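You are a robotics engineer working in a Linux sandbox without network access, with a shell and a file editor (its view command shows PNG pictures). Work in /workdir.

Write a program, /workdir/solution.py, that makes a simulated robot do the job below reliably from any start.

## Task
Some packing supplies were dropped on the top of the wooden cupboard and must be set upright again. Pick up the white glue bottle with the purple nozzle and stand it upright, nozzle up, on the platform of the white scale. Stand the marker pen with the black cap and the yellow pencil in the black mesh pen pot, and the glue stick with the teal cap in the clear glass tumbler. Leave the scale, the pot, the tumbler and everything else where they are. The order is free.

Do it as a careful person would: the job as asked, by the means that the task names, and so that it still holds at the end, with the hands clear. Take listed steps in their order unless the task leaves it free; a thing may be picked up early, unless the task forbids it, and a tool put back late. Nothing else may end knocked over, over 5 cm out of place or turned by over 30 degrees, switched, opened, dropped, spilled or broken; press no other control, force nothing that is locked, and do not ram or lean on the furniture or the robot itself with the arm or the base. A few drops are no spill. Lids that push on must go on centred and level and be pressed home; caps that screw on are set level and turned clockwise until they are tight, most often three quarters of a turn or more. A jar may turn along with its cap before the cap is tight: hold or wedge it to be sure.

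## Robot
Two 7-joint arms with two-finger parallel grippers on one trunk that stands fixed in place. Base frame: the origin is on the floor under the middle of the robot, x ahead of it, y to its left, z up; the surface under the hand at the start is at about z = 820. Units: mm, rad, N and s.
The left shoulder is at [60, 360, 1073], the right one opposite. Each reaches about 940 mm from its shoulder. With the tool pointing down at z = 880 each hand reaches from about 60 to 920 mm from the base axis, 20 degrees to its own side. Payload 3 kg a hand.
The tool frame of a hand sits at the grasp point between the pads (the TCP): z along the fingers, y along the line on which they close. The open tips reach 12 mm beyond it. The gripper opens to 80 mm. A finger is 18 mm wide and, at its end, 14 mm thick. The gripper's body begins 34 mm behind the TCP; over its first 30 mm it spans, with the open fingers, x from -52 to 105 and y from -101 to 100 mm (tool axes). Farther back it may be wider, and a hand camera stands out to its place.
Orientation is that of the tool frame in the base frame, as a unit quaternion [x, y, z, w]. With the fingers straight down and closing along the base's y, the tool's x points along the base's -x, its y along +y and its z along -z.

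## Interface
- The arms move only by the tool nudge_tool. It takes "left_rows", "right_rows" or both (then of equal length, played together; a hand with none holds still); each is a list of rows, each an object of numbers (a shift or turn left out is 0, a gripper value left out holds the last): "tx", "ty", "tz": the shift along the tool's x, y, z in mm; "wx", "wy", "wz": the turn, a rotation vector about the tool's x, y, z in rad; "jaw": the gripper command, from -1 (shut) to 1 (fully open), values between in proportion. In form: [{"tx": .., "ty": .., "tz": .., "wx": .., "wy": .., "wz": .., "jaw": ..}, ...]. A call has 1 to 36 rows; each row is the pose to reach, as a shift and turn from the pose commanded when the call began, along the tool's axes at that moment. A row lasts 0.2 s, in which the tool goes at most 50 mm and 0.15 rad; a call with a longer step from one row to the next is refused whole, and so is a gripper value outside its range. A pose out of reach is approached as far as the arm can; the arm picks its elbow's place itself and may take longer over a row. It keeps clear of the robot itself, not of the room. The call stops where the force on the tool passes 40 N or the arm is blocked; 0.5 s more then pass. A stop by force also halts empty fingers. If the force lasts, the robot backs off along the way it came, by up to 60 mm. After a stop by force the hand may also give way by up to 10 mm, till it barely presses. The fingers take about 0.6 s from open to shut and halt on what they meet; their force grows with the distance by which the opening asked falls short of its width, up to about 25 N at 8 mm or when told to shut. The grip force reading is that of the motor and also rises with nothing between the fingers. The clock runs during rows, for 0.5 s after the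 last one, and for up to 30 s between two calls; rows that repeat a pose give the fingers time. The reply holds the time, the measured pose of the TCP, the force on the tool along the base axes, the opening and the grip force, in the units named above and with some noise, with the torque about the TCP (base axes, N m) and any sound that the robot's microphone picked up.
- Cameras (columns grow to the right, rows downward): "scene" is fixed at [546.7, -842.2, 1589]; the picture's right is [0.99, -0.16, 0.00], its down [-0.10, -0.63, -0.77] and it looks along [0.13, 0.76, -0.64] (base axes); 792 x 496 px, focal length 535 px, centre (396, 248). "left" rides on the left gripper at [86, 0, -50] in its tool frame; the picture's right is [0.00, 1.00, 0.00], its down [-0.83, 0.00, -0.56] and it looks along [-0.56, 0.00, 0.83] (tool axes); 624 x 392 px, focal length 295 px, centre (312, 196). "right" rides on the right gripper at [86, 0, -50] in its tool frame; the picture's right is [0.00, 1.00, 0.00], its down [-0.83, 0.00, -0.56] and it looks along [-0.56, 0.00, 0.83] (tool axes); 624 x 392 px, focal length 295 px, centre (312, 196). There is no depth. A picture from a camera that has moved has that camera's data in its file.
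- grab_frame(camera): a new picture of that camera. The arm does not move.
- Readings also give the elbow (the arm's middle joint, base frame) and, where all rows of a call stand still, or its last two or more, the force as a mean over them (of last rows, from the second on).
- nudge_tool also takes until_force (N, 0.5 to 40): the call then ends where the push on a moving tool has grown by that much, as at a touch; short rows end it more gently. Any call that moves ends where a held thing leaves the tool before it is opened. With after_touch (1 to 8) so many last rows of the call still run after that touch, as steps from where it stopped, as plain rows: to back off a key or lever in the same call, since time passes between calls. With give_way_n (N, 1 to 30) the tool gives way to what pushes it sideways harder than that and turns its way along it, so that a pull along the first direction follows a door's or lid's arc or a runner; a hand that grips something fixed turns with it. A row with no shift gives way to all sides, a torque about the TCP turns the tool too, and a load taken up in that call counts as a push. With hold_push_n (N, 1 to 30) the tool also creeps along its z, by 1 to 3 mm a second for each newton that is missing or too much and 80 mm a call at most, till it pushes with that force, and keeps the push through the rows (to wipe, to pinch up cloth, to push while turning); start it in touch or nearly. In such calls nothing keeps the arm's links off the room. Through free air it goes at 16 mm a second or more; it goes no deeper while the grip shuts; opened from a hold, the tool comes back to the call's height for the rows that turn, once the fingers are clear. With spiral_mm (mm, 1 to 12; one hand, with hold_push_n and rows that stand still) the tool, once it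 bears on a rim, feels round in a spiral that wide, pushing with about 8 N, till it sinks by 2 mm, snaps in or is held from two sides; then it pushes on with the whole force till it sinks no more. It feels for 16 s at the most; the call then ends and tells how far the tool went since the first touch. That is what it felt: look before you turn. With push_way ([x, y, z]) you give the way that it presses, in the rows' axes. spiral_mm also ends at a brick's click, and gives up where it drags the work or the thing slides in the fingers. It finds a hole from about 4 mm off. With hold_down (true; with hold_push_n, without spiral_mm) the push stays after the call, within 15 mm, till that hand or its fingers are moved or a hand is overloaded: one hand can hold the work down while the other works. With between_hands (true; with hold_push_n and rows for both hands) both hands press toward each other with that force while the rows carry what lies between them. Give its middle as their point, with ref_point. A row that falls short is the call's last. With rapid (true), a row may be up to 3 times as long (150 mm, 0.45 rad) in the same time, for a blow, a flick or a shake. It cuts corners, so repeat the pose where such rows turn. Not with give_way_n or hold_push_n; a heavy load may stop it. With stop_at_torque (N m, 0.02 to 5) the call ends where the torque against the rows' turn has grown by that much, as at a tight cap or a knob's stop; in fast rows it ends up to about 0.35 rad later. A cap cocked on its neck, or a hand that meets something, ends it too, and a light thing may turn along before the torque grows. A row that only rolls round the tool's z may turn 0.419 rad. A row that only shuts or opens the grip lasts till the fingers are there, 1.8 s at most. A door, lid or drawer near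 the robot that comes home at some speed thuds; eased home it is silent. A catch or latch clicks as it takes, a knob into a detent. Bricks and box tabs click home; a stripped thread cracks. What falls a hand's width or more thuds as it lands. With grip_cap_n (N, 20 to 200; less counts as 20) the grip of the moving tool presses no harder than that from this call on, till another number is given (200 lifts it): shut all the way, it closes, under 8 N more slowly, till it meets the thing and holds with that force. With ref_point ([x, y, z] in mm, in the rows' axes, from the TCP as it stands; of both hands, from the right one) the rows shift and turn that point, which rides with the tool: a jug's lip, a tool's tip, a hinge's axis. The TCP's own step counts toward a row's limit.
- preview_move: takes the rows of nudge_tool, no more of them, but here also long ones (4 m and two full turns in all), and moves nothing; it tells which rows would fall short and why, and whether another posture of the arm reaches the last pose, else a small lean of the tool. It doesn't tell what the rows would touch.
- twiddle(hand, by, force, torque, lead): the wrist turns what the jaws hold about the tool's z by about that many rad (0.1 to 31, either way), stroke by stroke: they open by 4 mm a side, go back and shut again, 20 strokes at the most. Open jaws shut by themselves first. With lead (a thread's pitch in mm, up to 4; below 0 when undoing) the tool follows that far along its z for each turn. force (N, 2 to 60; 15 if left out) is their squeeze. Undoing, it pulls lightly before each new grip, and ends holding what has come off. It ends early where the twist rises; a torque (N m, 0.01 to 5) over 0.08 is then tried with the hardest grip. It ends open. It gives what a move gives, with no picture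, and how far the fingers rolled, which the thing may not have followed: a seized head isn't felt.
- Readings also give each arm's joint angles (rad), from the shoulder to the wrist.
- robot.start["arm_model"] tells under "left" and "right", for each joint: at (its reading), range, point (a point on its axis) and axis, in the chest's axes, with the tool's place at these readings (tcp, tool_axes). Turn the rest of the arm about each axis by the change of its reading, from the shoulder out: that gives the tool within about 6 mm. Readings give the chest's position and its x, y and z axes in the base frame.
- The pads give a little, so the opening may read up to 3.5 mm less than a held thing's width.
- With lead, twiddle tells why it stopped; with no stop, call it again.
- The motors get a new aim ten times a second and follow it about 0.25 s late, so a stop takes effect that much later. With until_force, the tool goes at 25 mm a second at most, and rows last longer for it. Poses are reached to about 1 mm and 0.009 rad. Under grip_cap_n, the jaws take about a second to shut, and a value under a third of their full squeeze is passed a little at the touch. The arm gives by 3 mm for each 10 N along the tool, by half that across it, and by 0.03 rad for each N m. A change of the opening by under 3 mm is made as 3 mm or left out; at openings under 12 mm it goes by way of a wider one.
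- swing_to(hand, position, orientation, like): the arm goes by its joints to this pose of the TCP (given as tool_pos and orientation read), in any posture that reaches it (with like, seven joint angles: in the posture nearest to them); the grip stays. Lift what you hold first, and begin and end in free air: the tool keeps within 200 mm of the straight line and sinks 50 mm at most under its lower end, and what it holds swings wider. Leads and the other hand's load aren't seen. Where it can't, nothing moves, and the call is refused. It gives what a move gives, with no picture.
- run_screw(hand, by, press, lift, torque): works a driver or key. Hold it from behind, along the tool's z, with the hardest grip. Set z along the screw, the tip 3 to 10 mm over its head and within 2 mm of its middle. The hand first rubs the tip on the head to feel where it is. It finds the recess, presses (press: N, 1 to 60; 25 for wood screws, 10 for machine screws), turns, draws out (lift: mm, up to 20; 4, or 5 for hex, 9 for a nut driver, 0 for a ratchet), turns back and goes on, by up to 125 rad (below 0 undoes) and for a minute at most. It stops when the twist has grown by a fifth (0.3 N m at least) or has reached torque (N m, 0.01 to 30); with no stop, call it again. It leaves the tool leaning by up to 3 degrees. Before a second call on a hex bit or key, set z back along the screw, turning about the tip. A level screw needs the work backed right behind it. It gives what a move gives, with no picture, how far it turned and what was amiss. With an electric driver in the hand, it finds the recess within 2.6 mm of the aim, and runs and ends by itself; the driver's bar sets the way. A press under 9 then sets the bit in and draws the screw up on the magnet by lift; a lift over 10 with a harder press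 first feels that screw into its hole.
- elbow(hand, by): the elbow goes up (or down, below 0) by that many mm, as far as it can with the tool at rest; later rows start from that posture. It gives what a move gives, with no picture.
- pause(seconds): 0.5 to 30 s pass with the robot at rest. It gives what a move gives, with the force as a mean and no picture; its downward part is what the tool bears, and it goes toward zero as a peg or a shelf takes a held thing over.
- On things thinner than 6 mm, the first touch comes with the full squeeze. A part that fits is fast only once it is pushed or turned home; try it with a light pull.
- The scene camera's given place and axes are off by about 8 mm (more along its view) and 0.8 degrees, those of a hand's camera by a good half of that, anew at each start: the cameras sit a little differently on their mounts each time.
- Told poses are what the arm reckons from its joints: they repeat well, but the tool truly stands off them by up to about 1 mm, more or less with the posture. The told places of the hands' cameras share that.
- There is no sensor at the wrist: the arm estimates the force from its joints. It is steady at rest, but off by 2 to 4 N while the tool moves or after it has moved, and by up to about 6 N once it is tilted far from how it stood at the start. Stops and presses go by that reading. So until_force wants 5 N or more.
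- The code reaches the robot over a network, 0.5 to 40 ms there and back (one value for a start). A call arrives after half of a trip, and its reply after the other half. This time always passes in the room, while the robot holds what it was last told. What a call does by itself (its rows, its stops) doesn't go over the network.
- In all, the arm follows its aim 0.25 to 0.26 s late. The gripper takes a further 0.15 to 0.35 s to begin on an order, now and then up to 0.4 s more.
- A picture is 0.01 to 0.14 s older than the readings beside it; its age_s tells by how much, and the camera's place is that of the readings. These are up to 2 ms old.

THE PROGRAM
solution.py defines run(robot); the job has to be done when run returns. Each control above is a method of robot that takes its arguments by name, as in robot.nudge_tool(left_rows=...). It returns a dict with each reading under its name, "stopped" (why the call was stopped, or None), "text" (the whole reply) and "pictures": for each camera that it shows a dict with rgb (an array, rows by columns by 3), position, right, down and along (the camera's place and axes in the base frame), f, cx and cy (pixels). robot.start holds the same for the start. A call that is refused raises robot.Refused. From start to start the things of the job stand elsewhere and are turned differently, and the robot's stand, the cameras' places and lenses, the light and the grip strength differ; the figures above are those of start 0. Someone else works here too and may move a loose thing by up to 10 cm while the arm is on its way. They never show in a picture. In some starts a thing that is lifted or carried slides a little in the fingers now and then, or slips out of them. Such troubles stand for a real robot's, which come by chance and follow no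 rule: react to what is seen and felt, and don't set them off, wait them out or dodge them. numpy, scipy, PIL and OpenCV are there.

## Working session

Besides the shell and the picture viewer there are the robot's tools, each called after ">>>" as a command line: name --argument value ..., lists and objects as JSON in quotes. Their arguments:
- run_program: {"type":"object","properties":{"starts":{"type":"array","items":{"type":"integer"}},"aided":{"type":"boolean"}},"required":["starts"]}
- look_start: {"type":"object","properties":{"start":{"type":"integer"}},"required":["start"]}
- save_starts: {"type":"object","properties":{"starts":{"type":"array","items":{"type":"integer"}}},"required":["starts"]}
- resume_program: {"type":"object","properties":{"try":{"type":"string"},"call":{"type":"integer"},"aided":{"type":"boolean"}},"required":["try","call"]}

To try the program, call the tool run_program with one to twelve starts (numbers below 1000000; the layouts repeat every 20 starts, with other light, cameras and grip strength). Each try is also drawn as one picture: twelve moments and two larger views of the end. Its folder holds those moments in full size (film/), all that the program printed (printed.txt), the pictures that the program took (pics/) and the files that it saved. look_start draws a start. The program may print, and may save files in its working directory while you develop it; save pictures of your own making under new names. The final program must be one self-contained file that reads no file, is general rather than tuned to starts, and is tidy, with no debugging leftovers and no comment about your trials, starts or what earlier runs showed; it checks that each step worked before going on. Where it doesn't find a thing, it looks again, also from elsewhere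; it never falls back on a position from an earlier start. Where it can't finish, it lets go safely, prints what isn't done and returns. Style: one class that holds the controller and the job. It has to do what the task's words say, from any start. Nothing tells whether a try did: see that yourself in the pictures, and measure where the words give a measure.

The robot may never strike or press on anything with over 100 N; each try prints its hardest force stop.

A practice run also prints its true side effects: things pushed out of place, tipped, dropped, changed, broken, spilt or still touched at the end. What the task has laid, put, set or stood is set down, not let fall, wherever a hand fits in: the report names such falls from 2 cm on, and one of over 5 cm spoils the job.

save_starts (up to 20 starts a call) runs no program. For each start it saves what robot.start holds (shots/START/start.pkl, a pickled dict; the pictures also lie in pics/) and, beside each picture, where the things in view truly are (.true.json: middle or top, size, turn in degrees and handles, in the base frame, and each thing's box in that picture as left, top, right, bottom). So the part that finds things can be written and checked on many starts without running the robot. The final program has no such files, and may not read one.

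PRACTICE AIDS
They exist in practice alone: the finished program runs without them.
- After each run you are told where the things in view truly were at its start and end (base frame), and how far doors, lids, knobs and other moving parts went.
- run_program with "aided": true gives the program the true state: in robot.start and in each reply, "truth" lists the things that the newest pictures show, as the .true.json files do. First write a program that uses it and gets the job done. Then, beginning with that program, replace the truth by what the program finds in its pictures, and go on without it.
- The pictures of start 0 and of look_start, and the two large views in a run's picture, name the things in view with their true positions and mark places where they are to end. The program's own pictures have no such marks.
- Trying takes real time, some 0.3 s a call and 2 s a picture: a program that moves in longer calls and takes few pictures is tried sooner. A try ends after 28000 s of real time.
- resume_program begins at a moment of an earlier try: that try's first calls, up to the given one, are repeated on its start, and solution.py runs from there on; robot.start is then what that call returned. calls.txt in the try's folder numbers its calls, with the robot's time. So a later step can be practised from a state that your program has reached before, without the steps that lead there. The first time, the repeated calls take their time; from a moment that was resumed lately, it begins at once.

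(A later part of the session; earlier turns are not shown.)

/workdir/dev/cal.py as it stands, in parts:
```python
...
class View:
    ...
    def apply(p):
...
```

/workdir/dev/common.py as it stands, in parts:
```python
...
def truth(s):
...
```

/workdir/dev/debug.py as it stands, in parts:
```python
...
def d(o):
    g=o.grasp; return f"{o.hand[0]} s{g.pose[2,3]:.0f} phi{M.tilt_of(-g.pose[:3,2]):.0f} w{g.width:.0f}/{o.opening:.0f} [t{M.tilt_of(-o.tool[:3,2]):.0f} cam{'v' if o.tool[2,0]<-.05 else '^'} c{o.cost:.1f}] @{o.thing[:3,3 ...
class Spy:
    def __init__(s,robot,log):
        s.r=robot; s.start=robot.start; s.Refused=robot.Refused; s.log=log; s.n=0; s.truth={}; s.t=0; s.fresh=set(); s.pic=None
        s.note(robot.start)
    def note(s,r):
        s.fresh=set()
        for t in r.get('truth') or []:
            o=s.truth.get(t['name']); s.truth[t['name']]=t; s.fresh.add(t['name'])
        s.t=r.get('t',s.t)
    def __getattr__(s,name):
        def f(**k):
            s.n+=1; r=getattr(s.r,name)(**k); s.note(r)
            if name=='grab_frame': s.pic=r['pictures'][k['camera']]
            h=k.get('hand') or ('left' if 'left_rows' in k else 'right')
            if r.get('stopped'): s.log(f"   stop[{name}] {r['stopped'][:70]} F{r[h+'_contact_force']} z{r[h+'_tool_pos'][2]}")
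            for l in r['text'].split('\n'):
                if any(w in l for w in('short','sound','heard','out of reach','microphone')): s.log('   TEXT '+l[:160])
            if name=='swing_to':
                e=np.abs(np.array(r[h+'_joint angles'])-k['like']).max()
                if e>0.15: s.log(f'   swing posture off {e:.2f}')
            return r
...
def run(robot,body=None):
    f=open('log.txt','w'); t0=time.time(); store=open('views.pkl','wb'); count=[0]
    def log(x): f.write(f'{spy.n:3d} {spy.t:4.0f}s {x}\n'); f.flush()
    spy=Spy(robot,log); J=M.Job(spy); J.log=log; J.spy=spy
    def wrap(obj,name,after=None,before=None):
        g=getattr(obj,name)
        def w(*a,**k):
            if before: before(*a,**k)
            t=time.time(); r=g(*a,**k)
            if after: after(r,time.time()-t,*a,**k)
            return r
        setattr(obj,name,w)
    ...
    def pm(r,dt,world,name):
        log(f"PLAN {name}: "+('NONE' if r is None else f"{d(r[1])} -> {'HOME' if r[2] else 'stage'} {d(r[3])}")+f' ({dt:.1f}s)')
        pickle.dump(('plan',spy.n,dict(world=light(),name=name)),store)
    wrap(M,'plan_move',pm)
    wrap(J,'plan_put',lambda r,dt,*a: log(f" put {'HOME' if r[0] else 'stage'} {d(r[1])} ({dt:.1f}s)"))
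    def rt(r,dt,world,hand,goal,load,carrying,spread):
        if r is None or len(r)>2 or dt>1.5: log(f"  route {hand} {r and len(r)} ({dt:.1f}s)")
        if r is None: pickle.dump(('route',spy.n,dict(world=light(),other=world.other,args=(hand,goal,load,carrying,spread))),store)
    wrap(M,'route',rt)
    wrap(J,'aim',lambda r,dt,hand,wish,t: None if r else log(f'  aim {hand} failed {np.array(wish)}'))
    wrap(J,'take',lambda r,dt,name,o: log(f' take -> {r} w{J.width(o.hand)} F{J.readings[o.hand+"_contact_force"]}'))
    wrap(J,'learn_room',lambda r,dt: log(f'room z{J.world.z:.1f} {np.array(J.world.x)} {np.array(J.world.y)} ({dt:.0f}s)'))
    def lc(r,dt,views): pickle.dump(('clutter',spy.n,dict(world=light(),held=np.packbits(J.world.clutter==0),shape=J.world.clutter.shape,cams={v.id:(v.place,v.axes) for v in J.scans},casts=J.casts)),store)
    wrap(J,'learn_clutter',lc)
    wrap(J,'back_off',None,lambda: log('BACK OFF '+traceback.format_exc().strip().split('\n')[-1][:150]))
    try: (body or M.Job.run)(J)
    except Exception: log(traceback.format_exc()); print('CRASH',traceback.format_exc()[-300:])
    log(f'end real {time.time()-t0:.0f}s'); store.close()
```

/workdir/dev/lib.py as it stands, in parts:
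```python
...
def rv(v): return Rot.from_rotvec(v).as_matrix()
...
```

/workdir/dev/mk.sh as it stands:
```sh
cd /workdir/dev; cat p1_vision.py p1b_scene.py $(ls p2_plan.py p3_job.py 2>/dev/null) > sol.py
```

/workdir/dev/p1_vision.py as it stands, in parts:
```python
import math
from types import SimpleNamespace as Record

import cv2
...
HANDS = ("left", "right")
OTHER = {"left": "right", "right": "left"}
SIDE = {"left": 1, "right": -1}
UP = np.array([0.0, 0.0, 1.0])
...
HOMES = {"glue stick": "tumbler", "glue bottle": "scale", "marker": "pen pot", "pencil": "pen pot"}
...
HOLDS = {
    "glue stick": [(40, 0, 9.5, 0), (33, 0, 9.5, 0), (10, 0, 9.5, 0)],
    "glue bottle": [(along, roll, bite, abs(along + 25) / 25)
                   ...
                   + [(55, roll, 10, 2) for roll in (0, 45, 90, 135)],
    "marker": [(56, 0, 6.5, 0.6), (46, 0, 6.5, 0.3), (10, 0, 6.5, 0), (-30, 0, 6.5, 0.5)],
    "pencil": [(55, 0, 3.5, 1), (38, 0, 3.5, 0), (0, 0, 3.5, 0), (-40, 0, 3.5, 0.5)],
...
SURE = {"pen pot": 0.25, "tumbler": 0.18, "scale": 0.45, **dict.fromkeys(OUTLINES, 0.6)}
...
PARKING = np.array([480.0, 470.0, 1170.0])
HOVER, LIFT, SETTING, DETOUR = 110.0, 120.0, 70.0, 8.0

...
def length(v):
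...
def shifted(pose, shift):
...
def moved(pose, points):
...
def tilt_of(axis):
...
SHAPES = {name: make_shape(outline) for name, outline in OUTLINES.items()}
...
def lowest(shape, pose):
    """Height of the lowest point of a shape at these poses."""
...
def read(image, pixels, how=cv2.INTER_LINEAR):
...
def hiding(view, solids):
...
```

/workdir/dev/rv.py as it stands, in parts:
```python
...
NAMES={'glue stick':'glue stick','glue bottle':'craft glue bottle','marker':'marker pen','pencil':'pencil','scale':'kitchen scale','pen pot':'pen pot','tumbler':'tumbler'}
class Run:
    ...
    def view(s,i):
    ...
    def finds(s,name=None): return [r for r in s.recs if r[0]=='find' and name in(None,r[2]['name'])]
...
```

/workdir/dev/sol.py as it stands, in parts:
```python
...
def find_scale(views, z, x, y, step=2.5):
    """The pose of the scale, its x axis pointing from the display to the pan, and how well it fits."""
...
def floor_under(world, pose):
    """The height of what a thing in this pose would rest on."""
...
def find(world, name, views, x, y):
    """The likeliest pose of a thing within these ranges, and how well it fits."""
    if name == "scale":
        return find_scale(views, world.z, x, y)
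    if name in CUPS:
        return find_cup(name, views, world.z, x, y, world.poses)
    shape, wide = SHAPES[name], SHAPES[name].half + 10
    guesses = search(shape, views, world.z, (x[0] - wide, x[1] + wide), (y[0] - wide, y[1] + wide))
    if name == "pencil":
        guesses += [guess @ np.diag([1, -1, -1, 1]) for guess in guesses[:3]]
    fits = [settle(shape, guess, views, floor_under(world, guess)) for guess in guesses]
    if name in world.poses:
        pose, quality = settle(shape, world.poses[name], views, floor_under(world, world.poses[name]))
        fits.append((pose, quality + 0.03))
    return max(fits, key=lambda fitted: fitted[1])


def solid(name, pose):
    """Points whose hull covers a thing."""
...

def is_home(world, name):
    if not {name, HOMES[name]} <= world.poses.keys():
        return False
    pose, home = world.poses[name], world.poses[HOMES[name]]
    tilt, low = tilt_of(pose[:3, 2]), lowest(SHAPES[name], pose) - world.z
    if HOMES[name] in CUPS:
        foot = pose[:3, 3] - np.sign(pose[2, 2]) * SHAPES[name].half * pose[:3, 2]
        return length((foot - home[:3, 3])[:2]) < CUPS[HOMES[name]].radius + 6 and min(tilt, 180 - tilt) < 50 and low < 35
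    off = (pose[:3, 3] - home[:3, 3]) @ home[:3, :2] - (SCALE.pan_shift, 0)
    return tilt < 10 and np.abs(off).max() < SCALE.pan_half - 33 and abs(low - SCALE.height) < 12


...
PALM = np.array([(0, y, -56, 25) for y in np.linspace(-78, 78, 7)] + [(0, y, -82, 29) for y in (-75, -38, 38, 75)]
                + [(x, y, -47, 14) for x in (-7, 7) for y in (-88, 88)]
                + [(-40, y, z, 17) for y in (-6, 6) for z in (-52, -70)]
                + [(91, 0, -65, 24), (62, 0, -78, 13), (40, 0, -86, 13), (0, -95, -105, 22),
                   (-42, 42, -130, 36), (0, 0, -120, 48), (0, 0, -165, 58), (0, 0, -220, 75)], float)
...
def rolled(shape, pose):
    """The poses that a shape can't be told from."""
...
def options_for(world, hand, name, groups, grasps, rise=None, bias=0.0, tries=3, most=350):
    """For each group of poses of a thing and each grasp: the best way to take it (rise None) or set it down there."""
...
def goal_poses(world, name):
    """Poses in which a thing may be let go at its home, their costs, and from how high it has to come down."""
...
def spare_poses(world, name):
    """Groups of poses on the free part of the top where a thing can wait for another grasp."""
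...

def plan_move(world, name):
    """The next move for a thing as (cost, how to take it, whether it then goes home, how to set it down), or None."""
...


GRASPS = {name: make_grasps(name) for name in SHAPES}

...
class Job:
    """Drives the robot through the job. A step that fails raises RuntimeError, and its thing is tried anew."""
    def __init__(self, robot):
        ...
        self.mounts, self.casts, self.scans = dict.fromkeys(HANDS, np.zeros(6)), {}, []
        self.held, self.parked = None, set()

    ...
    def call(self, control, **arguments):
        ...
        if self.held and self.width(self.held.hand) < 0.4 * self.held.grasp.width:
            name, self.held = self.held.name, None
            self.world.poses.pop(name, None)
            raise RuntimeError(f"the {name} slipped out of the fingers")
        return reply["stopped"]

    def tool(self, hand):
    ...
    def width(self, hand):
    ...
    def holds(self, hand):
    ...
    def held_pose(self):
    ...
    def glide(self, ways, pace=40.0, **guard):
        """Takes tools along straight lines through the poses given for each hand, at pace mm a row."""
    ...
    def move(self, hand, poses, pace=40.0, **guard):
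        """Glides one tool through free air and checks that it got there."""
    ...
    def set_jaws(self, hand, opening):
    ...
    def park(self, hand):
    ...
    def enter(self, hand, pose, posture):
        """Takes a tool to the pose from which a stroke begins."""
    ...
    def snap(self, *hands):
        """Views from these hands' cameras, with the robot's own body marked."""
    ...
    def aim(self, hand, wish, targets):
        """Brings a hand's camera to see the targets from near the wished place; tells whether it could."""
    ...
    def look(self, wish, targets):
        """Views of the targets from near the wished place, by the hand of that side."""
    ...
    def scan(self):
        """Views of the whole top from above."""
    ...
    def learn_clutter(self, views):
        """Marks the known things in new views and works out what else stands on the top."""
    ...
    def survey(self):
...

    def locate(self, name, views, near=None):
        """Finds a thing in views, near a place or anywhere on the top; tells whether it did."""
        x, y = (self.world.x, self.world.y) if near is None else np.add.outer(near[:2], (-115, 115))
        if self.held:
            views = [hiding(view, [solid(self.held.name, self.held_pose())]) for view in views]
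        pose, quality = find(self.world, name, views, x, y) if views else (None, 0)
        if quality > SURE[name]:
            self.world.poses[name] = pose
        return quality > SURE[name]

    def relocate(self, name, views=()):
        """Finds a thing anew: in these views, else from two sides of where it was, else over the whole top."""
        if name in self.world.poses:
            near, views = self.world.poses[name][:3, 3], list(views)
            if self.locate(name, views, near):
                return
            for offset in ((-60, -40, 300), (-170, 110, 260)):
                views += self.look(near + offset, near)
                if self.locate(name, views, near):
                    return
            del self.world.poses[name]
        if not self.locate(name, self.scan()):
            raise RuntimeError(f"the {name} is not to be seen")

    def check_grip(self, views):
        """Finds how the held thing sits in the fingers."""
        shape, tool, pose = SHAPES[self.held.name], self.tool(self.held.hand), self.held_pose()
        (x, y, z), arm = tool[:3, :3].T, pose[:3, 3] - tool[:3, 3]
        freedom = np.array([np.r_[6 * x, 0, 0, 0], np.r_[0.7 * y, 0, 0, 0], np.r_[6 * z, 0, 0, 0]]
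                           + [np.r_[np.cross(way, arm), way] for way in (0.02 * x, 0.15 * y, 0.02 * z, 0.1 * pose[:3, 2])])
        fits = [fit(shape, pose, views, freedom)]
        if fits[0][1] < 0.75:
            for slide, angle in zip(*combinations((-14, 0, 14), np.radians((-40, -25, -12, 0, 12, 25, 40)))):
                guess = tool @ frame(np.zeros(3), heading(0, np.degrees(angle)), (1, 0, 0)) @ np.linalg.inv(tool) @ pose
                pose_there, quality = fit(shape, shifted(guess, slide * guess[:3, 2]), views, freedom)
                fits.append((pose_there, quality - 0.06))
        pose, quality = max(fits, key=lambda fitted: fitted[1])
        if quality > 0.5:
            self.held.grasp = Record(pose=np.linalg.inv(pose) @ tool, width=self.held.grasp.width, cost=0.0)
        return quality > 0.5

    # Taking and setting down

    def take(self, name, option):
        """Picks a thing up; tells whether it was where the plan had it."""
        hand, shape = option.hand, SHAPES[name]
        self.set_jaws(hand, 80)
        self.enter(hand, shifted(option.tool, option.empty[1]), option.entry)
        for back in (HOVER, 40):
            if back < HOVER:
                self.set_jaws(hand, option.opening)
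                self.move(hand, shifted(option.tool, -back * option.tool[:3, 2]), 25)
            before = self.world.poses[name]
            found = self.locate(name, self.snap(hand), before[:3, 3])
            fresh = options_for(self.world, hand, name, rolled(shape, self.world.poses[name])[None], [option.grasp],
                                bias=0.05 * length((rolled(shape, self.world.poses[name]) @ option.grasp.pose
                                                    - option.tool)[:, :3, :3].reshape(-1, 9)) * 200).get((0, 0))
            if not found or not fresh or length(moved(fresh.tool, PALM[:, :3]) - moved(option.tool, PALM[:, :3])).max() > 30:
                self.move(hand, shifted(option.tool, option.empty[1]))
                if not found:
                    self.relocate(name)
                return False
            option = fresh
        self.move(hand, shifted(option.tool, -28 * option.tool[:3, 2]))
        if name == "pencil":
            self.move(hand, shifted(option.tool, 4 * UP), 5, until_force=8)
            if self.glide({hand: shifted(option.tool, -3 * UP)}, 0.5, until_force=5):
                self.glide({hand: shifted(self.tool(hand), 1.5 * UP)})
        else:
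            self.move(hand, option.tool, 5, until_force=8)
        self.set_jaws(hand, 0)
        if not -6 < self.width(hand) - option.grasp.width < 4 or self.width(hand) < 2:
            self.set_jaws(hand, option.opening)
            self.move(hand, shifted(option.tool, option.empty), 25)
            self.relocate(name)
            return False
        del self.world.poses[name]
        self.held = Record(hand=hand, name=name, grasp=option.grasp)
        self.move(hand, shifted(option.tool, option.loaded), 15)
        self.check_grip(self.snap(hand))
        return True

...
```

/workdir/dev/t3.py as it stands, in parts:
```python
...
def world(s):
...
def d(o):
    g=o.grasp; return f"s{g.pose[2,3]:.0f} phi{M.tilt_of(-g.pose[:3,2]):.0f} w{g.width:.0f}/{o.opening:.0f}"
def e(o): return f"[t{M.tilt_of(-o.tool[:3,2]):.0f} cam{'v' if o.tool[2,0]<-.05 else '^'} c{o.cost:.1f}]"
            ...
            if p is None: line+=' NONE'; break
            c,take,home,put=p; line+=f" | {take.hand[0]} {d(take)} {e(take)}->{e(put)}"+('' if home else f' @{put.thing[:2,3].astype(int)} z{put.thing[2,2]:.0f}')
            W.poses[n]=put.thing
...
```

View /workdir/view/a.png

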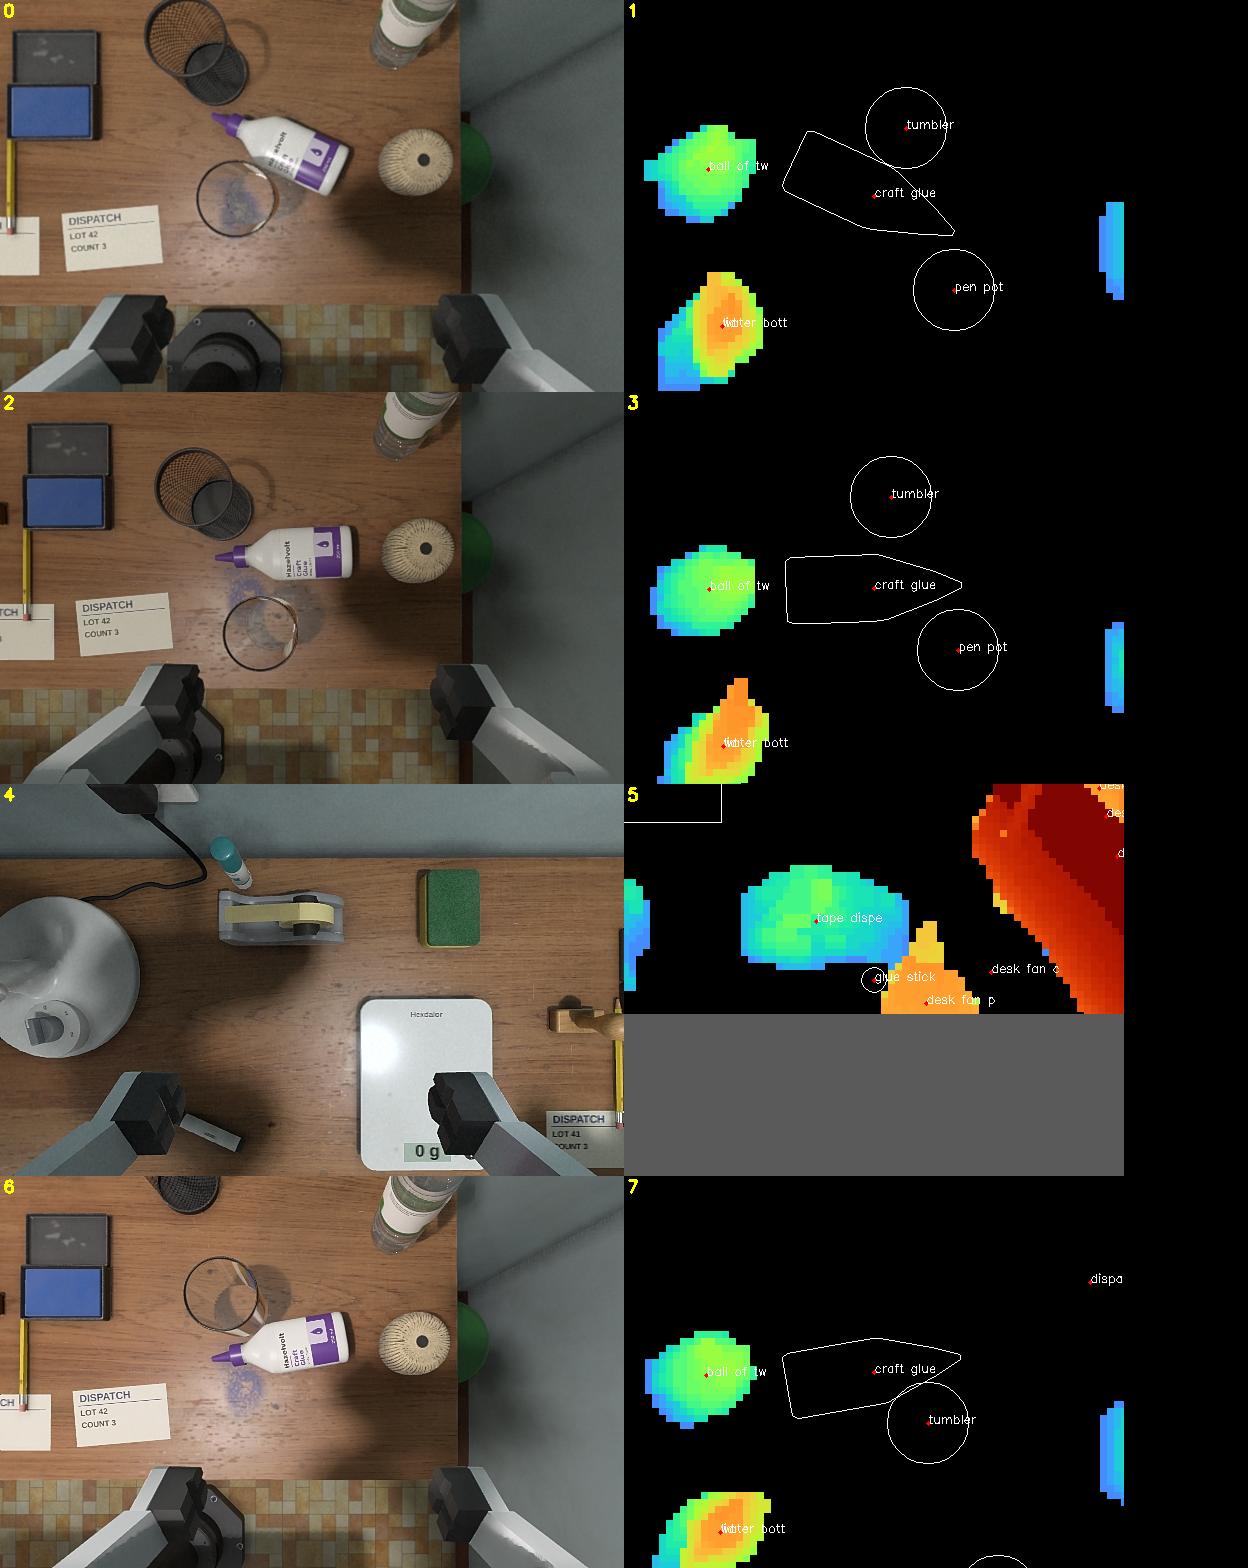

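```bash
cd /workdir/dev; python - <<'EOF'
s=open('p3_job.py').read()
s=s.replace("self.held, self.parked = None, set()","self.held, self.parked, self.last_seen = None, set(), {}")
s=s.replace('''            name, self.held = self.held.name, None
            self.world.poses.pop(name, None)
''','''            name = self.held.name
            self.last_seen[name], self.held = np.r_[self.held_pose()[:2, 3], self.world.z + 20], None
''')
a=s.index('    def locate(self'); b=s.index('    def check_grip')
s=s[:a]+'''    def locate(self, name, views, near=None):
        """Finds a thing in views, near a place or anywhere on the top; tells whether it did."""
        if not views:
            return False
        x, y = (self.world.x, self.world.y) if near is None else np.add.outer(near[:2], (-115, 115))
        if self.held:
            views = [hiding(view, [solid(self.held.name, self.held_pose())]) for view in views]
        pose, quality = find(self.world, name, views, x, y)
        if quality > SURE[name]:
            self.world.poses[name] = pose
        if quality > SURE[name] or near is None:
            self.last_seen[name] = pose[:3, 3]
        return quality > SURE[name]

    def look_for(self, name, views):
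        """Finds a thing about where it was last seen: in these views, else in new ones from other sides."""
        near = self.last_seen[name]
        for offset in ((-50, -30, 290), (-170, 110, 260), (-120, -170, 260)):
            if self.locate(name, views, near):
                return True
            views = views[-1:] + self.look(near + offset, near)
        return self.locate(name, views, near)

    def relocate(self, name, views=()):
        """Finds a thing anew, if need be over the whole top."""
        if name in self.last_seen and self.look_for(name, list(views)):
            return
        self.world.poses.pop(name, None)
        if not self.locate(name, self.scan()) and not (name in self.last_seen and self.look_for(name, [])):
            raise LookupError(f"the {name} is not to be seen")

    def inspect(self, name):
        """Looks at a thing's neighbours from all round, to learn their outlines more closely."""
        place, views = self.world.poses[name][:3, 3], []
        for offset in ((0, 0, 300), (-30, -130, 280), (-60, -260, 220), (-30, 130, 280), (-60, 260, 220)):
            views += self.look(place + offset, place)
        self.scans += views
        self.learn_clutter(views)

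'''+s[b:]
a=s.index('    # Taking and setting down')
s=s[:a]+'''    # Taking and setting down

    def approach(self, name, option):
        """Brings the open fingers near a thing. Gives the option as corrected by sight, or None if it won't do any more."""
        hand, views = option.hand, []
        self.set_jaws(hand, 80)
        self.enter(hand, shifted(option.tool, option.empty[1]), option.entry)
        for back in (40, 25):
            views += self.snap(hand)
            found = self.locate(name, views, option.thing[:3, 3])
            poses = rolled(SHAPES[name], self.world.poses[name])
            bias = 20 * length(poses[:, :3, 0] - option.thing[:3, 0])
            fresh = options_for(self.world, hand, name, poses[None], [option.grasp], None, bias).get((0, 0))
            if not found or not fresh or length(moved(fresh.tool - option.tool, PALM[:, :3])).max() > 30:
                self.move(hand, shifted(option.tool, option.empty[1]))
                self.relocate(name, self.snap(hand))
                return None
            if back == 40 or fresh.opening != option.opening:
                self.set_jaws(hand, fresh.opening)
            option = fresh
            self.move(hand, shifted(option.tool, -back * option.tool[:3, 2]), 25)
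        return option

    def take(self, name, option):
        """Picks a thing up; tells whether it was where the plan had it."""
        hand, option = option.hand, self.approach(name, option)
        if not option:
            return False
        if lowest(SHAPES["pencil"], option.thing) < self.world.z + 2 and name == "pencil":
            self.move(hand, shifted(option.tool, 4 * UP), 5, until_force=8)
            if self.glide({hand: shifted(option.tool, -3 * UP)}, 0.5, until_force=5):
                self.glide({hand: shifted(self.tool(hand), 1.5 * UP)})
        else:
            self.move(hand, option.tool, 5, until_force=8)
        self.set_jaws(hand, 0)
        del self.world.poses[name]
        if not -6 < self.width(hand) - option.grasp.width < 4 or self.width(hand) < 2:
            raise RuntimeError(f"the fingers missed the {name}")
        self.held = Record(hand=hand, name=name, grasp=option.grasp)
        self.move(hand, shifted(option.tool, option.loaded), 10)
        self.check_grip(self.snap(hand))
        return True

    def plan_put(self, home, pose):
        """How to set the held thing down: at home or not, near that pose if it can be; else on any free spot."""
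        hand, name, grasp, options = self.held.hand, self.held.name, self.held.grasp, {}
        if pose is not None:
            poses, bias, rise = goal_poses(self.world, name) if home else (rolled(SHAPES[name], pose), 0.0, SETTING)
            bias = bias + np.minimum(length(poses[:, :3, 3] - pose[:3, 3]) / 10 + 5 * length(poses[:, :3, 0] - pose[:3, 0]), 4)
            options = options_for(self.world, hand, name, poses[None], [grasp], rise, bias, tries=40)
        if not options:
            home, options = False, options_for(self.world, hand, name, spare_poses(self.world, name), [grasp], SETTING)
        if not options:
            raise RuntimeError(f"there is no way to set the {name} down")
        return home, min(options.values(), key=lambda option: option.cost)

    def line_up(self, home, pose):
        """Brings the held thing over its place, and the other hand's camera to see both."""
        hand, name, watcher = self.held.hand, self.held.name, OTHER[self.held.hand]
        for looks in range(6):
            home, option = self.plan_put(home, pose)
            pose, place = option.thing, option.thing[:3, 3]
            if self.enter(hand, shifted(option.tool, option.loaded[1]), option.entry) and looks:
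                return home, option
            targets = np.vstack([place, moved(shifted(pose, option.loaded[1]), np.outer((-0.9, 0), SHAPES[name].half * UP))])
            self.aim(watcher, place + (-170, 210 * SIDE[watcher], 230), targets)
            views = self.snap(hand, watcher)
            self.check_grip(views)
            if home:
                before = self.world.poses[HOMES[name]][:3, 3]
                self.relocate(HOMES[name], views)
                pose = shifted(pose, self.world.poses[HOMES[name]][:3, 3] - before)
        raise RuntimeError(f"the place for the {name} keeps changing")

    def lower(self, home, option):
        """Lowers the held thing till it rests; tells whether it may be let go there."""
        hand, name, standing = self.held.hand, self.held.name, tilt_of(option.thing[:3, 2]) < 5
        if self.glide({hand: shifted(option.tool, 7 * UP)}, 5, until_force=9):
            return False
        self.glide({hand: shifted(option.tool, (-6 if standing else -0.5) * UP)}, 0.8, until_force=5)
        views = self.snap(hand, OTHER[hand])
        self.check_grip(views)
        if home:
            self.locate(HOMES[name], views, option.thing[:3, 3])
        pose = self.held_pose()
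        rests = lowest(SHAPES[name], pose) < floor_under(self.world, pose) + 9
        rests &= pose[:3, 2] @ option.thing[:3, 2] > math.cos(math.radians(7 if standing else 12))
        return rests and (not home or is_home(self.world, name, pose))

    def put(self, home, pose):
        """Sets the held thing down, at its home or on a free spot, and sees where it has come to rest."""
        hand, name = self.held.hand, self.held.name
        for _ in range(3):
            home, option = self.line_up(home, pose)
            if self.lower(home, option):
                break
            pose = option.thing
            self.move(hand, shifted(option.tool, option.loaded[1]), 15)
        else:
            raise RuntimeError(f"the {name} does not come to rest")
        self.world.poses[name], self.last_seen[name], self.held = self.held_pose(), self.held_pose()[:3, 3], None
        self.set_jaws(hand, option.opening)
        self.move(hand, shifted(self.tool(hand), option.empty), 15)
        self.relocate(name, self.snap(hand, OTHER[hand]))

    # The job

    def withdraw(self):
        """Takes hands that are among the things up and out."""
        for hand in HANDS:
            if self.tool(hand)[2, 3] < self.world.z + 170:
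                if not self.holds(hand):
                    self.set_jaws(hand, min(self.width(hand) + 10, 80))
                self.glide({hand: shifted(self.tool(hand), 80 * (UP if self.holds(hand) else -self.tool(hand)[:3, 2]))}, 15)

    def let_go(self):
        """Lowers the held thing where it is, till it touches, and lets it go."""
        hand, name = self.held.hand, self.held.name
        drop = lowest(SHAPES[name], self.held_pose()) - self.world.z + 5
        self.glide({hand: shifted(self.tool(hand), -drop * UP)}, 15, until_force=6)
        self.last_seen[name], self.held = self.held_pose()[:3, 3], None
        self.set_jaws(hand, min(self.width(hand) + 20, 80))
        self.glide({hand: shifted(self.tool(hand), -80 * self.tool(hand)[:3, 2])}, 15)

    def back_off(self):
        """After a failed step: gets the hands clear and empty."""
        for step in (self.withdraw, lambda: self.held and self.put(False, None), lambda: self.held and self.let_go()):
            with suppress(RuntimeError, LookupError):
                step()

    def deliver(self, name):
        """Brings a thing home, by as many moves as it takes."""
        inspected = False
        for _ in range(10):
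            try:
                for needed in (HOMES[name], name):
                    if needed not in self.world.poses:
                        self.relocate(needed)
                if is_home(self.world, name):
                    return
                plan = plan_move(self.world, name)
                if not inspected and (plan is None or plan.take.cost > CRAMPED):
                    inspected = True
                    self.inspect(name)
                elif plan is None:
                    return
                elif self.take(name, plan.take):
                    self.put(plan.home, plan.put.thing)
            except (RuntimeError, LookupError) as trouble:
                print(f"Trouble with the {name}: {trouble}.")
                self.back_off()
                if isinstance(trouble, LookupError):
                    return

    def review(self):
        """Looks once more at each home and at what belongs there."""
        for home in dict.fromkeys(HOMES.values()):
            with suppress(RuntimeError, LookupError):
                self.relocate(home)
                views = self.look(self.last_seen[home] + (-110, 0, 300), self.last_seen[home] + 60 * UP)
                for name in HOMES:
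                    if HOMES[name] == home:
                        self.relocate(name, views)

    def run(self):
        self.survey()
        names = list(HOMES)
        if "glue bottle" in self.world.poses and tilt_of(self.world.poses["glue bottle"][:3, 2]) < 75:
            names.sort(key=lambda name: name != "glue bottle")
        for _ in range(2):
            for name in names:
                self.deliver(name)
            self.review()
            if all(is_home(self.world, name) for name in names):
                break
        for hand in HANDS:
            with suppress(RuntimeError):
                self.park(hand)
        for name in names:
            if not is_home(self.world, name):
                print(f"Not done: the {name} is not in its place at the {HOMES[name]}.")


def run(robot):
    Job(robot).run()
'''
s=s.replace('''                self.relocate(home)
                views = self.look(self.last_seen[home] + (-110, 0, 300), self.last_seen[home] + 60 * UP)
                for name in HOMES:
                    if HOMES[name] == home:
                        self.relocate(name, views)
''','''                views = self.look(self.last_seen[home] + (-110, 0, 320), self.last_seen[home] + 60 * UP)
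                for name in [home] + [name for name in HOMES if HOMES[name] == home]:
                    self.relocate(name, views)
''')
s=s.replace('''if lowest(SHAPES["pencil"], option.thing) < self.world.z + 2 and name == "pencil":''','''if name == "pencil" and option.thing[2, 3] < self.world.z + 6:''')
open('p3_job.py','w').write(s)

s=open('p1_vision.py').read()
s=s.replace("import math\n","import math\nfrom contextlib import suppress\n")
s=s.replace("HOVER, LIFT, SETTING, DETOUR = 110.0, 120.0, 70.0, 8.0","HOVER, LIFT, SETTING = 110.0, 120.0, 70.0\nDETOUR, CRAMPED = 8.0, 9.0")
a=s.index('    "glue stick": [(40, 0'); b=s.index('    "marker": [(56')
s=s[:a]+'''    "glue stick": [(40, 0, 9.5, 3), (33, 0, 9.5, 1), (22, 0, 9.5, 0), (5, 0, 9.5, 0)],
    "glue bottle": [(along, roll, bite, cost + abs(along + 25) / 20) for along in range(-70, 1, 10)
                    for roll, bite, cost in ((0, 13, 0), (0, 9, 1), (10, 9, 3), (170, 9, 3), (90, 5, 1))]
                   + [(54, roll, 10, 4) for roll in (0, 45, 90, 135)],
'''+s[b:]
open('p1_vision.py','w').write(s)

s=open('p1b_scene.py').read()
s=s.replace('''        return find_scale(views, world.z, x, y)
''','''        pose, quality = find_scale(views, world.z, x, y)
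        reversed_ = name in world.poses and pose[:3, 0] @ world.poses[name][:3, 0] < -0.8
        return pose @ np.diag([-1, -1, 1, 1]) if reversed_ else pose, quality
''')
s=s.replace('''def is_home(world, name):
    if not {name, HOMES[name]} <= world.poses.keys():
        return False
    pose, home = world.poses[name], world.poses[HOMES[name]]
''','''def is_home(world, name, pose=None):
    """Whether a thing stands where it belongs, as it was last found or in the given pose."""
    pose, home = world.poses.get(name) if pose is None else pose, world.poses.get(HOMES[name])
    if pose is None or home is None:
        return False
''')
open('p1b_scene.py','w').write(s)

s=open('p2_plan.py').read()
a=s.index('def plan_move'); b=s.index('GRASPS = {')
s=s[:a]+'''def cheapest(options, count=40):
    """The best of these options, their grasps and their costs."""
    best = sorted(options.values(), key=lambda option: option.cost)[:count]
    return best, [option.grasp for option in best], np.array([option.cost for option in best])[:, None]


def plan_move(world, name):
    """The next move for a thing, or None: how to take it, whether it then goes home, and how to set it down."""
    poses, bias, rise = goal_poses(world, name)
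    takes, ends, plans = {}, {}, []
    for hand in HANDS:
        takes[hand] = options_for(world, hand, name, rolled(SHAPES[name], world.poses[name])[None], GRASPS[name], tries=6)
        ends[hand] = options_for(world, hand, name, poses[None], GRASPS[name], rise, bias, tries=8)
        taken, grasps, costs = cheapest(takes[hand])
        puts = options_for(world, hand, name, poses[None], grasps, rise, costs + bias, tries=8)
        plans += [Record(cost=put.cost, take=taken[g], home=True, put=put) for (_, g), put in puts.items()]
    easiest = sum(min((o.cost for hand in HANDS for o in side[hand].values()), default=0) for side in (takes, ends))
    if min((plan.cost for plan in plans), default=np.inf) > easiest + DETOUR:
        spare = spare_poses(world, name)
        onward = np.full(len(spare), 99.0)
        for hand in HANDS:
            _, grasps, costs = cheapest(ends[hand])
            for (s, _), take in options_for(world, hand, name, spare, grasps, None, costs, 2).items():
                onward[s] = min(onward[s], take.cost)
        for hand in HANDS:
            taken, grasps, costs = cheapest(takes[hand])
            puts = options_for(world, hand, name, spare, grasps, SETTING, costs + onward[:, None, None], 2)
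            plans += [Record(cost=put.cost + DETOUR / 2, take=taken[g], home=False, put=put) for (_, g), put in puts.items()]
    return min(plans, key=lambda plan: plan.cost, default=None)


'''+s[b:]
open('p2_plan.py','w').write(s)

s=open('t3.py').read()
s=s.replace("c,take,home,put=p;","take,home,put=p.take,p.home,p.put;").replace('w{g.width:.0f}/{o.opening:.0f}"','w{g.width:.0f}/{o.opening:.0f} g{g.cost:.1f}"')
open('t3.py','w').write(s)
EOF
sh mk.sh; time python -c "
import sol as M; print({k:len(v) for k,v in M.GRASPS.items()})"; (python t3.py 0 1 2 3 4 5 6 7 8 9 > /tmp/a.txt &  python t3.py 10 11 12 13 14 15 16 17 18 19 > /tmp/b.txt; wait); cat /tmp/a.txt /tmp/b.txt
```

```text
{'glue stick': 70, 'glue bottle': 353, 'marker': 61, 'pencil': 54}
 0  stick | l s22 phi30 w24/50 g0.0 [t30 camv c6.2]->[t30 camv c21.6] @[ 648 -120] z1 | r s33 phi0 w24/50 g1.0 [t0 cam^ c1.6]->[t0 cam^ c13.3] 4s
 0 bottle | r s54 phi45 w28/54 g4.0 [t45 cam^ c5.6]->[t45 camv c9.7] 2s
 0 marker | l s56 phi77 w18/44 g0.6 [t13 camv c4.8]->[t13 camv c17.1] @[ 648 -260] z0 | r s56 phi57 w18/44 g0.6 [t33 cam^ c3.2]->[t49 camv c9.6] 4s
 0 pencil | r s55 phi77 w8/34 g1.0 [t13 camv c2.8]->[t69 cam^ c18.2] 1s
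 1  stick | l s22 phi15 w24/50 g0.0 [t15 camv c1.6]->[t15 camv c17.5] @[648 140] z1 | r s33 phi15 w24/50 g1.0 [t15 camv c2.0]->[t15 camv c14.4] 4s
 1 bottle | r s-10 phi90 w66/80 g0.8 [t0 cam^ c6.7]->[t90 cam^ c15.9] 4s
 1 marker | l s46 phi77 w18/44 g0.3 [t13 cam^ c2.9]->[t69 camv c12.2] 2s
 1 pencil | r s38 phi77 w8/34 g0.0 [t13 camv c2.3]->[t69 cam^ c16.5] 2s
 2  stick | l s22 phi30 w24/50 g0.0 [t30 camv c3.3]->[t30 camv c18.5] @[ 646 -120] z1 | r s33 phi0 w24/50 g1.0 [t0 cam^ c1.6]->[t0 cam^ c13.2] 7s
 2 bottle | r s54 phi57 w28/54 g4.0 [t33 cam^ c5.0]->[t57 camv c9.7] 2s
 2 marker | l s10 phi105 w18/44 g0.0 [t15 camv c2.5]->[t15 camv c16.0] @[ 646 -120] z0 | r s56 phi57 w18/44 g0.6 [t33 cam^ c3.9]->[t49 camv c10.1] 8s
 2 pencil | r s55 phi57 w8/34 g1.0 [t33 cam^ c4.2]->[t49 camv c17.5] 1s
 3  stick | l s22 phi30 w24/50 g0.0 [t30 camv c2.4]->[t30 camv c21.0] @[768 200] z1 | r s40 phi45 w24/50 g3.0 [t45 camv c4.2]->[t45 camv c16.6] 3s
 3 bottle | r s-50 phi90 w65/80 g4.2 [t10 cam^ c6.0]->[t10 cam^ c18.4] @[748 -20] z0 | l s0 phi65 w66/80 g1.2 [t25 camv c4.0]->[t65 cam^ c7.7] 4s
 3 marker | l s10 phi77 w18/44 g0.0 [t13 cam^ c2.4]->[t13 cam^ c14.7] @[748 -20] z0 | r s56 phi65 w18/44 g0.6 [t25 cam^ c3.0]->[t57 camv c9.5] 6s
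 3 pencil | r s38 phi57 w8/34 g0.0 [t33 cam^ c4.0]->[t49 camv c17.0] 1s
 4  stick | l s22 phi0 w24/50 g0.0 [t0 cam^ c1.4]->[t0 cam^ c16.3] @[648 -80] z1 | r s33 phi0 w24/50 g1.0 [t0 cam^ c1.6]->[t0 cam^ c13.3] 4s
 4 bottle | r s54 phi57 w28/42 g4.0 [t33 cam^ c9.9]->[t57 camv c15.3] 2s
 4 marker | l s-30 phi105 w18/44 g0.5 [t15 camv c3.0]->[t15 camv c16.2] @[648 -80] z0 | r s56 phi65 w18/44 g0.6 [t25 cam^ c3.1]->[t57 camv c10.4] 3s
 4 pencil | r s55 phi77 w8/34 g1.0 [t13 camv c3.1]->[t69 cam^ c19.1] 1s
 5  stick | l s22 phi30 w24/50 g0.0 [t30 camv c3.6]->[t30 camv c23.6] @[698  40] z1 | r s40 phi45 w24/50 g3.0 [t45 camv c4.1]->[t45 camv c17.7] 2s
 5 bottle | r s-30 phi77 w65/80 g3.2 [t16 camv c9.8]->[t77 cam^ c19.3] 4s
 5 marker | l s56 phi90 w18/44 g0.6 [t0 cam^ c2.0]->[t0 cam^ c14.2] @[ 698 -160] z0 | r s56 phi65 w18/44 g0.6 [t25 cam^ c2.9]->[t57 camv c9.5] 5s
 5 pencil | r s38 phi65 w8/34 g0.0 [t25 cam^ c3.1]->[t57 camv c17.2] 1s
 6  stick | l s22 phi15 w24/50 g0.0 [t15 camv c1.5]->[t15 camv c20.0] @[686 140] z1 | r s40 phi45 w24/50 g3.0 [t45 cam^ c3.9]->[t45 cam^ c17.0] 3s
 6 bottle | r s54 phi57 w28/54 g4.0 [t33 cam^ c4.3]->[t57 camv c9.0] 2s
 6 marker | l s56 phi105 w18/44 g0.6 [t15 cam^ c4.6]->[t15 cam^ c17.5] @[ 646 -120] z0 | r s56 phi57 w18/44 g0.6 [t33 cam^ c3.4]->[t49 camv c10.4] 4s
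 6 pencil | r s38 phi77 w8/34 g0.0 [t13 camv c2.3]->[t69 cam^ c18.0] 1s
 7  stick | l s22 phi30 w24/50 g0.0 [t30 camv c8.7]->[t30 camv c27.3] @[696 -60] z1 | r s40 phi45 w24/50 g3.0 [t45 cam^ c3.5]->[t45 cam^ c16.6] 3s
 7 bottle | r s-40 phi77 w66/80 g1.8 [t13 cam^ c6.1]->[t13 cam^ c16.6] @[696 -20] z0 | l s-20 phi77 w66/80 g0.2 [t13 camv c2.4]->[t77 cam^ c7.4] 4s
 7 marker | l s56 phi65 w18/44 g0.6 [t25 cam^ c3.0]->[t57 camv c9.6] 2s
 7 pencil | r s38 phi77 w8/34 g0.0 [t13 camv c2.6]->[t69 cam^ c16.9] 1s
 8  stick | l s40 phi45 w24/50 g3.0 [t45 cam^ c3.6]->[t45 cam^ c16.2] 2s
 8 bottle | r s-70 phi90 w65/80 g5.2 [t10 cam^ c20.5]->[t10 cam^ c33.4] @[646 -60] z0 | l s0 phi65 w66/80 g1.2 [t25 camv c3.9]->[t65 cam^ c7.6] 6s
 8 marker | l s10 phi90 w18/44 g0.0 [t0 cam^ c2.2]->[t0 cam^ c14.6] @[646 -60] z0 | r s56 phi65 w18/44 g0.6 [t25 cam^ c2.9]->[t57 camv c9.8] 6s
 8 pencil | r s38 phi57 w8/34 g0.0 [t33 cam^ c3.7]->[t49 camv c16.9] 1s
 9  stick | l s40 phi45 w24/50 g3.0 [t45 cam^ c8.2]->[t45 cam^ c28.5] @[718 140] z1 | r s40 phi45 w24/50 g3.0 [t45 camv c4.1]->[t45 camv c16.9] 2s
 9 bottle | r s-20 phi105 w66/80 g0.2 [t15 cam^ c3.1]->[t15 cam^ c14.7] @[718 140] z0 | l s-10 phi90 w66/80 g0.8 [t0 cam^ c2.8]->[t90 cam^ c10.8] 6s
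 9 marker | l s56 phi65 w18/44 g0.6 [t25 cam^ c4.1]->[t57 camv c10.8] 2s
 9 pencil | r s38 phi77 w8/34 g0.0 [t13 camv c2.5]->[t69 cam^ c16.9] 2s
10 bottle | r s54 phi57 w28/54 g4.0 [t28 camv c5.2]->[t57 camv c11.0] 2s
10  stick | l s22 phi15 w24/50 g0.0 [t15 camv c1.9]->[t15 camv c16.7] @[648 -60] z1 | r s33 phi0 w24/50 g1.0 [t0 cam^ c1.8]->[t0 cam^ c13.3] 4s
10 marker | l s-30 phi90 w18/44 g0.5 [t0 cam^ c2.1]->[t0 cam^ c14.7] @[648 140] z0 | l s56 phi65 w18/44 g0.6 [t25 cam^ c3.0]->[t57 camv c9.6] 6s
10 pencil | r s38 phi77 w8/34 g0.0 [t13 camv c2.4]->[t69 cam^ c16.7] 1s
11 bottle | r s0 phi65 w66/80 g1.2 [t21 cam^ c3.7]->[t25 camv c17.3] @[646 -20] z0 | l s-10 phi90 w66/80 g0.8 [t0 cam^ c3.1]->[t90 cam^ c10.9] 5s
11  stick | l s40 phi30 w24/50 g3.0 [t30 camv c4.4]->[t30 camv c16.1] 2s
11 marker | l s10 phi90 w18/32 g0.0 [t0 cam^ c2.9]->[t0 cam^ c15.5] @[646   0] z0 | r s56 phi57 w18/44 g0.6 [t33 cam^ c3.4]->[t49 camv c10.4] 5s
11 pencil | r s55 phi77 w8/34 g1.0 [t13 camv c2.9]->[t69 cam^ c18.6] 1s
12 bottle | r s54 phi45 w28/54 g4.0 [t17 camv c4.5]->[t45 camv c8.6] 2s
12  stick | l s22 phi15 w24/50 g0.0 [t15 camv c1.9]->[t15 camv c16.6] @[ 650 -120] z1 | r s33 phi0 w24/50 g1.0 [t0 cam^ c1.6]->[t0 cam^ c13.1] 5s
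12 marker | l s10 phi90 w18/44 g0.0 [t0 cam^ c2.0]->[t0 cam^ c13.8] @[ 650 -120] z0 | r s56 phi65 w18/44 g0.6 [t25 cam^ c2.9]->[t57 camv c9.7] 5s
12 pencil | r s38 phi77 w8/34 g0.0 [t13 camv c2.3]->[t69 cam^ c16.7] 1s
13  stick | l s22 phi0 w24/50 g0.0 [t0 cam^ c1.5]->[t0 cam^ c16.3] @[646  40] z1 | r s33 phi0 w24/50 g1.0 [t0 cam^ c1.9]->[t0 cam^ c13.6] 5s
13 bottle | r s-30 phi105 w65/80 g3.2 [t18 cam^ c5.8]->[t18 cam^ c17.8] @[ 646 -220] z0 | l s0 phi65 w66/80 g1.2 [t25 camv c4.2]->[t65 cam^ c8.1] 6s
13 marker | r s56 phi45 w18/44 g0.6 [t45 cam^ c11.6]->[t37 camv c18.2] 2s
13 pencil | r s38 phi57 w8/34 g0.0 [t33 cam^ c4.5]->[t49 camv c18.2] 1s
14  stick | l s40 phi45 w24/50 g3.0 [t45 camv c7.9]->[t45 camv c25.4] @[ 648 -220] z1 | r s33 phi0 w24/50 g1.0 [t0 cam^ c1.6]->[t0 cam^ c13.2] 3s
14 bottle | r s-30 phi105 w66/80 g0.2 [t15 cam^ c5.3]->[t15 cam^ c16.6] @[ 648 -260] z0 | r s-20 phi77 w66/80 g0.2 [t13 camv c2.5]->[t77 cam^ c8.9] 5s
14 marker | l s56 phi65 w18/44 g0.6 [t25 cam^ c3.0]->[t57 camv c18.4] 3s
14 pencil | r s55 phi77 w8/34 g1.0 [t13 camv c2.8]->[t69 cam^ c24.2] 1s
15  stick | l s22 phi15 w24/50 g0.0 [t15 camv c2.3]->[t15 camv c17.4] @[646   0] z1 | r s33 phi0 w24/50 g1.0 [t0 cam^ c1.8]->[t0 cam^ c13.5] 5s
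15 bottle | r s-30 phi105 w65/80 g3.2 [t18 cam^ c6.0]->[t18 cam^ c18.8] @[ 666 -260] z0 | r s0 phi65 w66/80 g1.2 [t25 camv c4.2]->[t65 cam^ c8.3] 5s
15 marker | l s56 phi90 w18/44 g0.6 [t0 cam^ c2.0]->[t0 cam^ c15.5] @[ 646 -220] z0 | r s56 phi65 w18/44 g0.6 [t25 cam^ c2.9]->[t57 camv c10.8] 3s
15 pencil | r s55 phi77 w8/34 g1.0 [t13 camv c2.8]->[t69 cam^ c19.1] 1s
16  stick NONE 1s
16 bottle NONE 2s
16 marker | l s-30 phi90 w18/44 g0.5 [t0 cam^ c2.1]->[t0 cam^ c14.6] @[ 648 -120] z0 | r s56 phi57 w18/44 g0.6 [t33 cam^ c3.3]->[t49 camv c9.5] 6s
16 pencil | r s55 phi77 w8/34 g1.0 [t13 camv c2.7]->[t69 cam^ c17.1] 1s
17  stick | l s33 phi45 w24/50 g1.0 [t45 cam^ c4.9]->[t45 cam^ c24.2] @[648 140] z1 | r s40 phi45 w24/50 g3.0 [t45 camv c4.0]->[t45 camv c16.6] 3s
17 bottle | r s-20 phi77 w66/80 g0.2 [t13 camv c4.3]->[t77 cam^ c10.8] 2s
17 marker | l s56 phi57 w18/44 g0.6 [t33 cam^ c3.7]->[t49 camv c9.9] 3s
17 pencil | r s38 phi77 w8/34 g0.0 [t13 camv c2.3]->[t69 cam^ c15.8] 3s
18  stick | l s22 phi15 w24/50 g0.0 [t15 camv c1.7]->[t15 camv c18.6] @[666 100] z1 | r s40 phi30 w24/50 g3.0 [t30 camv c3.2]->[t30 camv c15.5] 3s
18 bottle | r s-10 phi77 w66/80 g0.8 [t13 camv c3.1]->[t77 cam^ c9.0] 2s
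18 marker | l s10 phi90 w18/44 g0.0 [t0 cam^ c2.4]->[t0 cam^ c13.9] @[ 646 -120] z0 | r s56 phi57 w18/44 g0.6 [t33 cam^ c3.4]->[t49 camv c9.5] 4s
18 pencil | r s38 phi57 w8/34 g0.0 [t33 cam^ c3.7]->[t49 camv c17.5] 1s
19  stick | l s22 phi0 w24/50 g0.0 [t0 cam^ c1.1]->[t0 cam^ c16.8] @[746 140] z1 | r s40 phi30 w24/50 g3.0 [t30 camv c3.3]->[t30 camv c14.4] 5s
19 bottle | r s-40 phi105 w66/80 g0.8 [t15 cam^ c5.5]->[t15 cam^ c17.8] @[ 746 -120] z0 | l s-10 phi65 w66/80 g1.8 [t25 camv c4.5]->[t65 cam^ c8.7] 5s
19 marker | l s10 phi90 w18/44 g0.0 [t0 cam^ c2.9]->[t0 cam^ c16.2] @[766 100] z0 | r s56 phi57 w18/44 g0.6 [t33 cam^ c4.1]->[t49 camv c10.5] 3s
19 pencil | r s55 phi77 w8/34 g1.0 [t13 camv c2.9]->[t69 cam^ c18.5] 1s
real	0m0.588s
user	0m0.718s
sys	0m0.032s
```

```bash
cd /workdir/dev; python - <<'EOF'
s=open('debug.py').read()
s=s.replace('''            o=s.truth.get(t['name']); s.truth[t['name']]=t; s.fresh.add(t['name'])
''','''            o=s.truth.get(t['name']); s.truth[t['name']]=t; s.fresh.add(t['name'])
            if o and 'centre' in t and 'centre' in o and s.J:
                dd=np.array(t['centre'])-o['centre']; h=s.J.held and NAMES[s.J.held.name]==t['name']
                if not h and (np.abs(dd).max()>1.5 or abs(t['tilt']-o['tilt'])>2): s.log(f"   TRUE {t['name']} moved {dd} to {t['centre']} tilt {t['tilt']}")
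                if h:
                    hand=s.J.held.hand
                    if hand+'_tool_pos' in r:
                        rel=Rot.from_quat(r[hand+'_orientation']).inv().apply(np.array(t['centre'])-r[hand+'_tool_pos'])
                        if s.rel is None or np.abs(rel-s.rel).max()>2.5: s.log(f"   INHAND {rel} w{r[hand+'_width']} g{r[hand+'_grip_force']} z{t['centre'][2]}"); s.rel=rel
        if s.J and not s.J.held: s.rel=None
''').replace("s.pic=None\n","s.pic=None; s.J=None; s.rel=None\n")
s=s.replace("J.spy=spy","J.spy=spy; spy.J=J").replace("[:70]} F","[24:200]} F")
s=s.replace('''{d(r[1])} -> {'HOME' if r[2] else 'stage'} {d(r[3])}")''','''{d(r.take)} -> {'HOME' if r.home else 'stage'} {d(r.put)}")''')
s=s.replace("    wrap(J,'learn_room'","    wrap(J,'lower',lambda r,dt,home,o: log(f' lower -> {r} dz{J.tool(o.hand)[2,3]-o.tool[2,3]:.1f}'))\n    wrap(J,'review',None,lambda: log('REVIEW'))\n    wrap(J,'learn_room'")
s=s.replace("w{g.width:.0f}/{o.opening:.0f} [","w{g.width:.0f}/{o.opening:.0f} g{g.cost:.1f} [")
open('debug.py','w').write(s)
EOF
cat ../solution.py
```

```text
import sys; sys.path.insert(0,'/workdir/dev')
from debug import run
```

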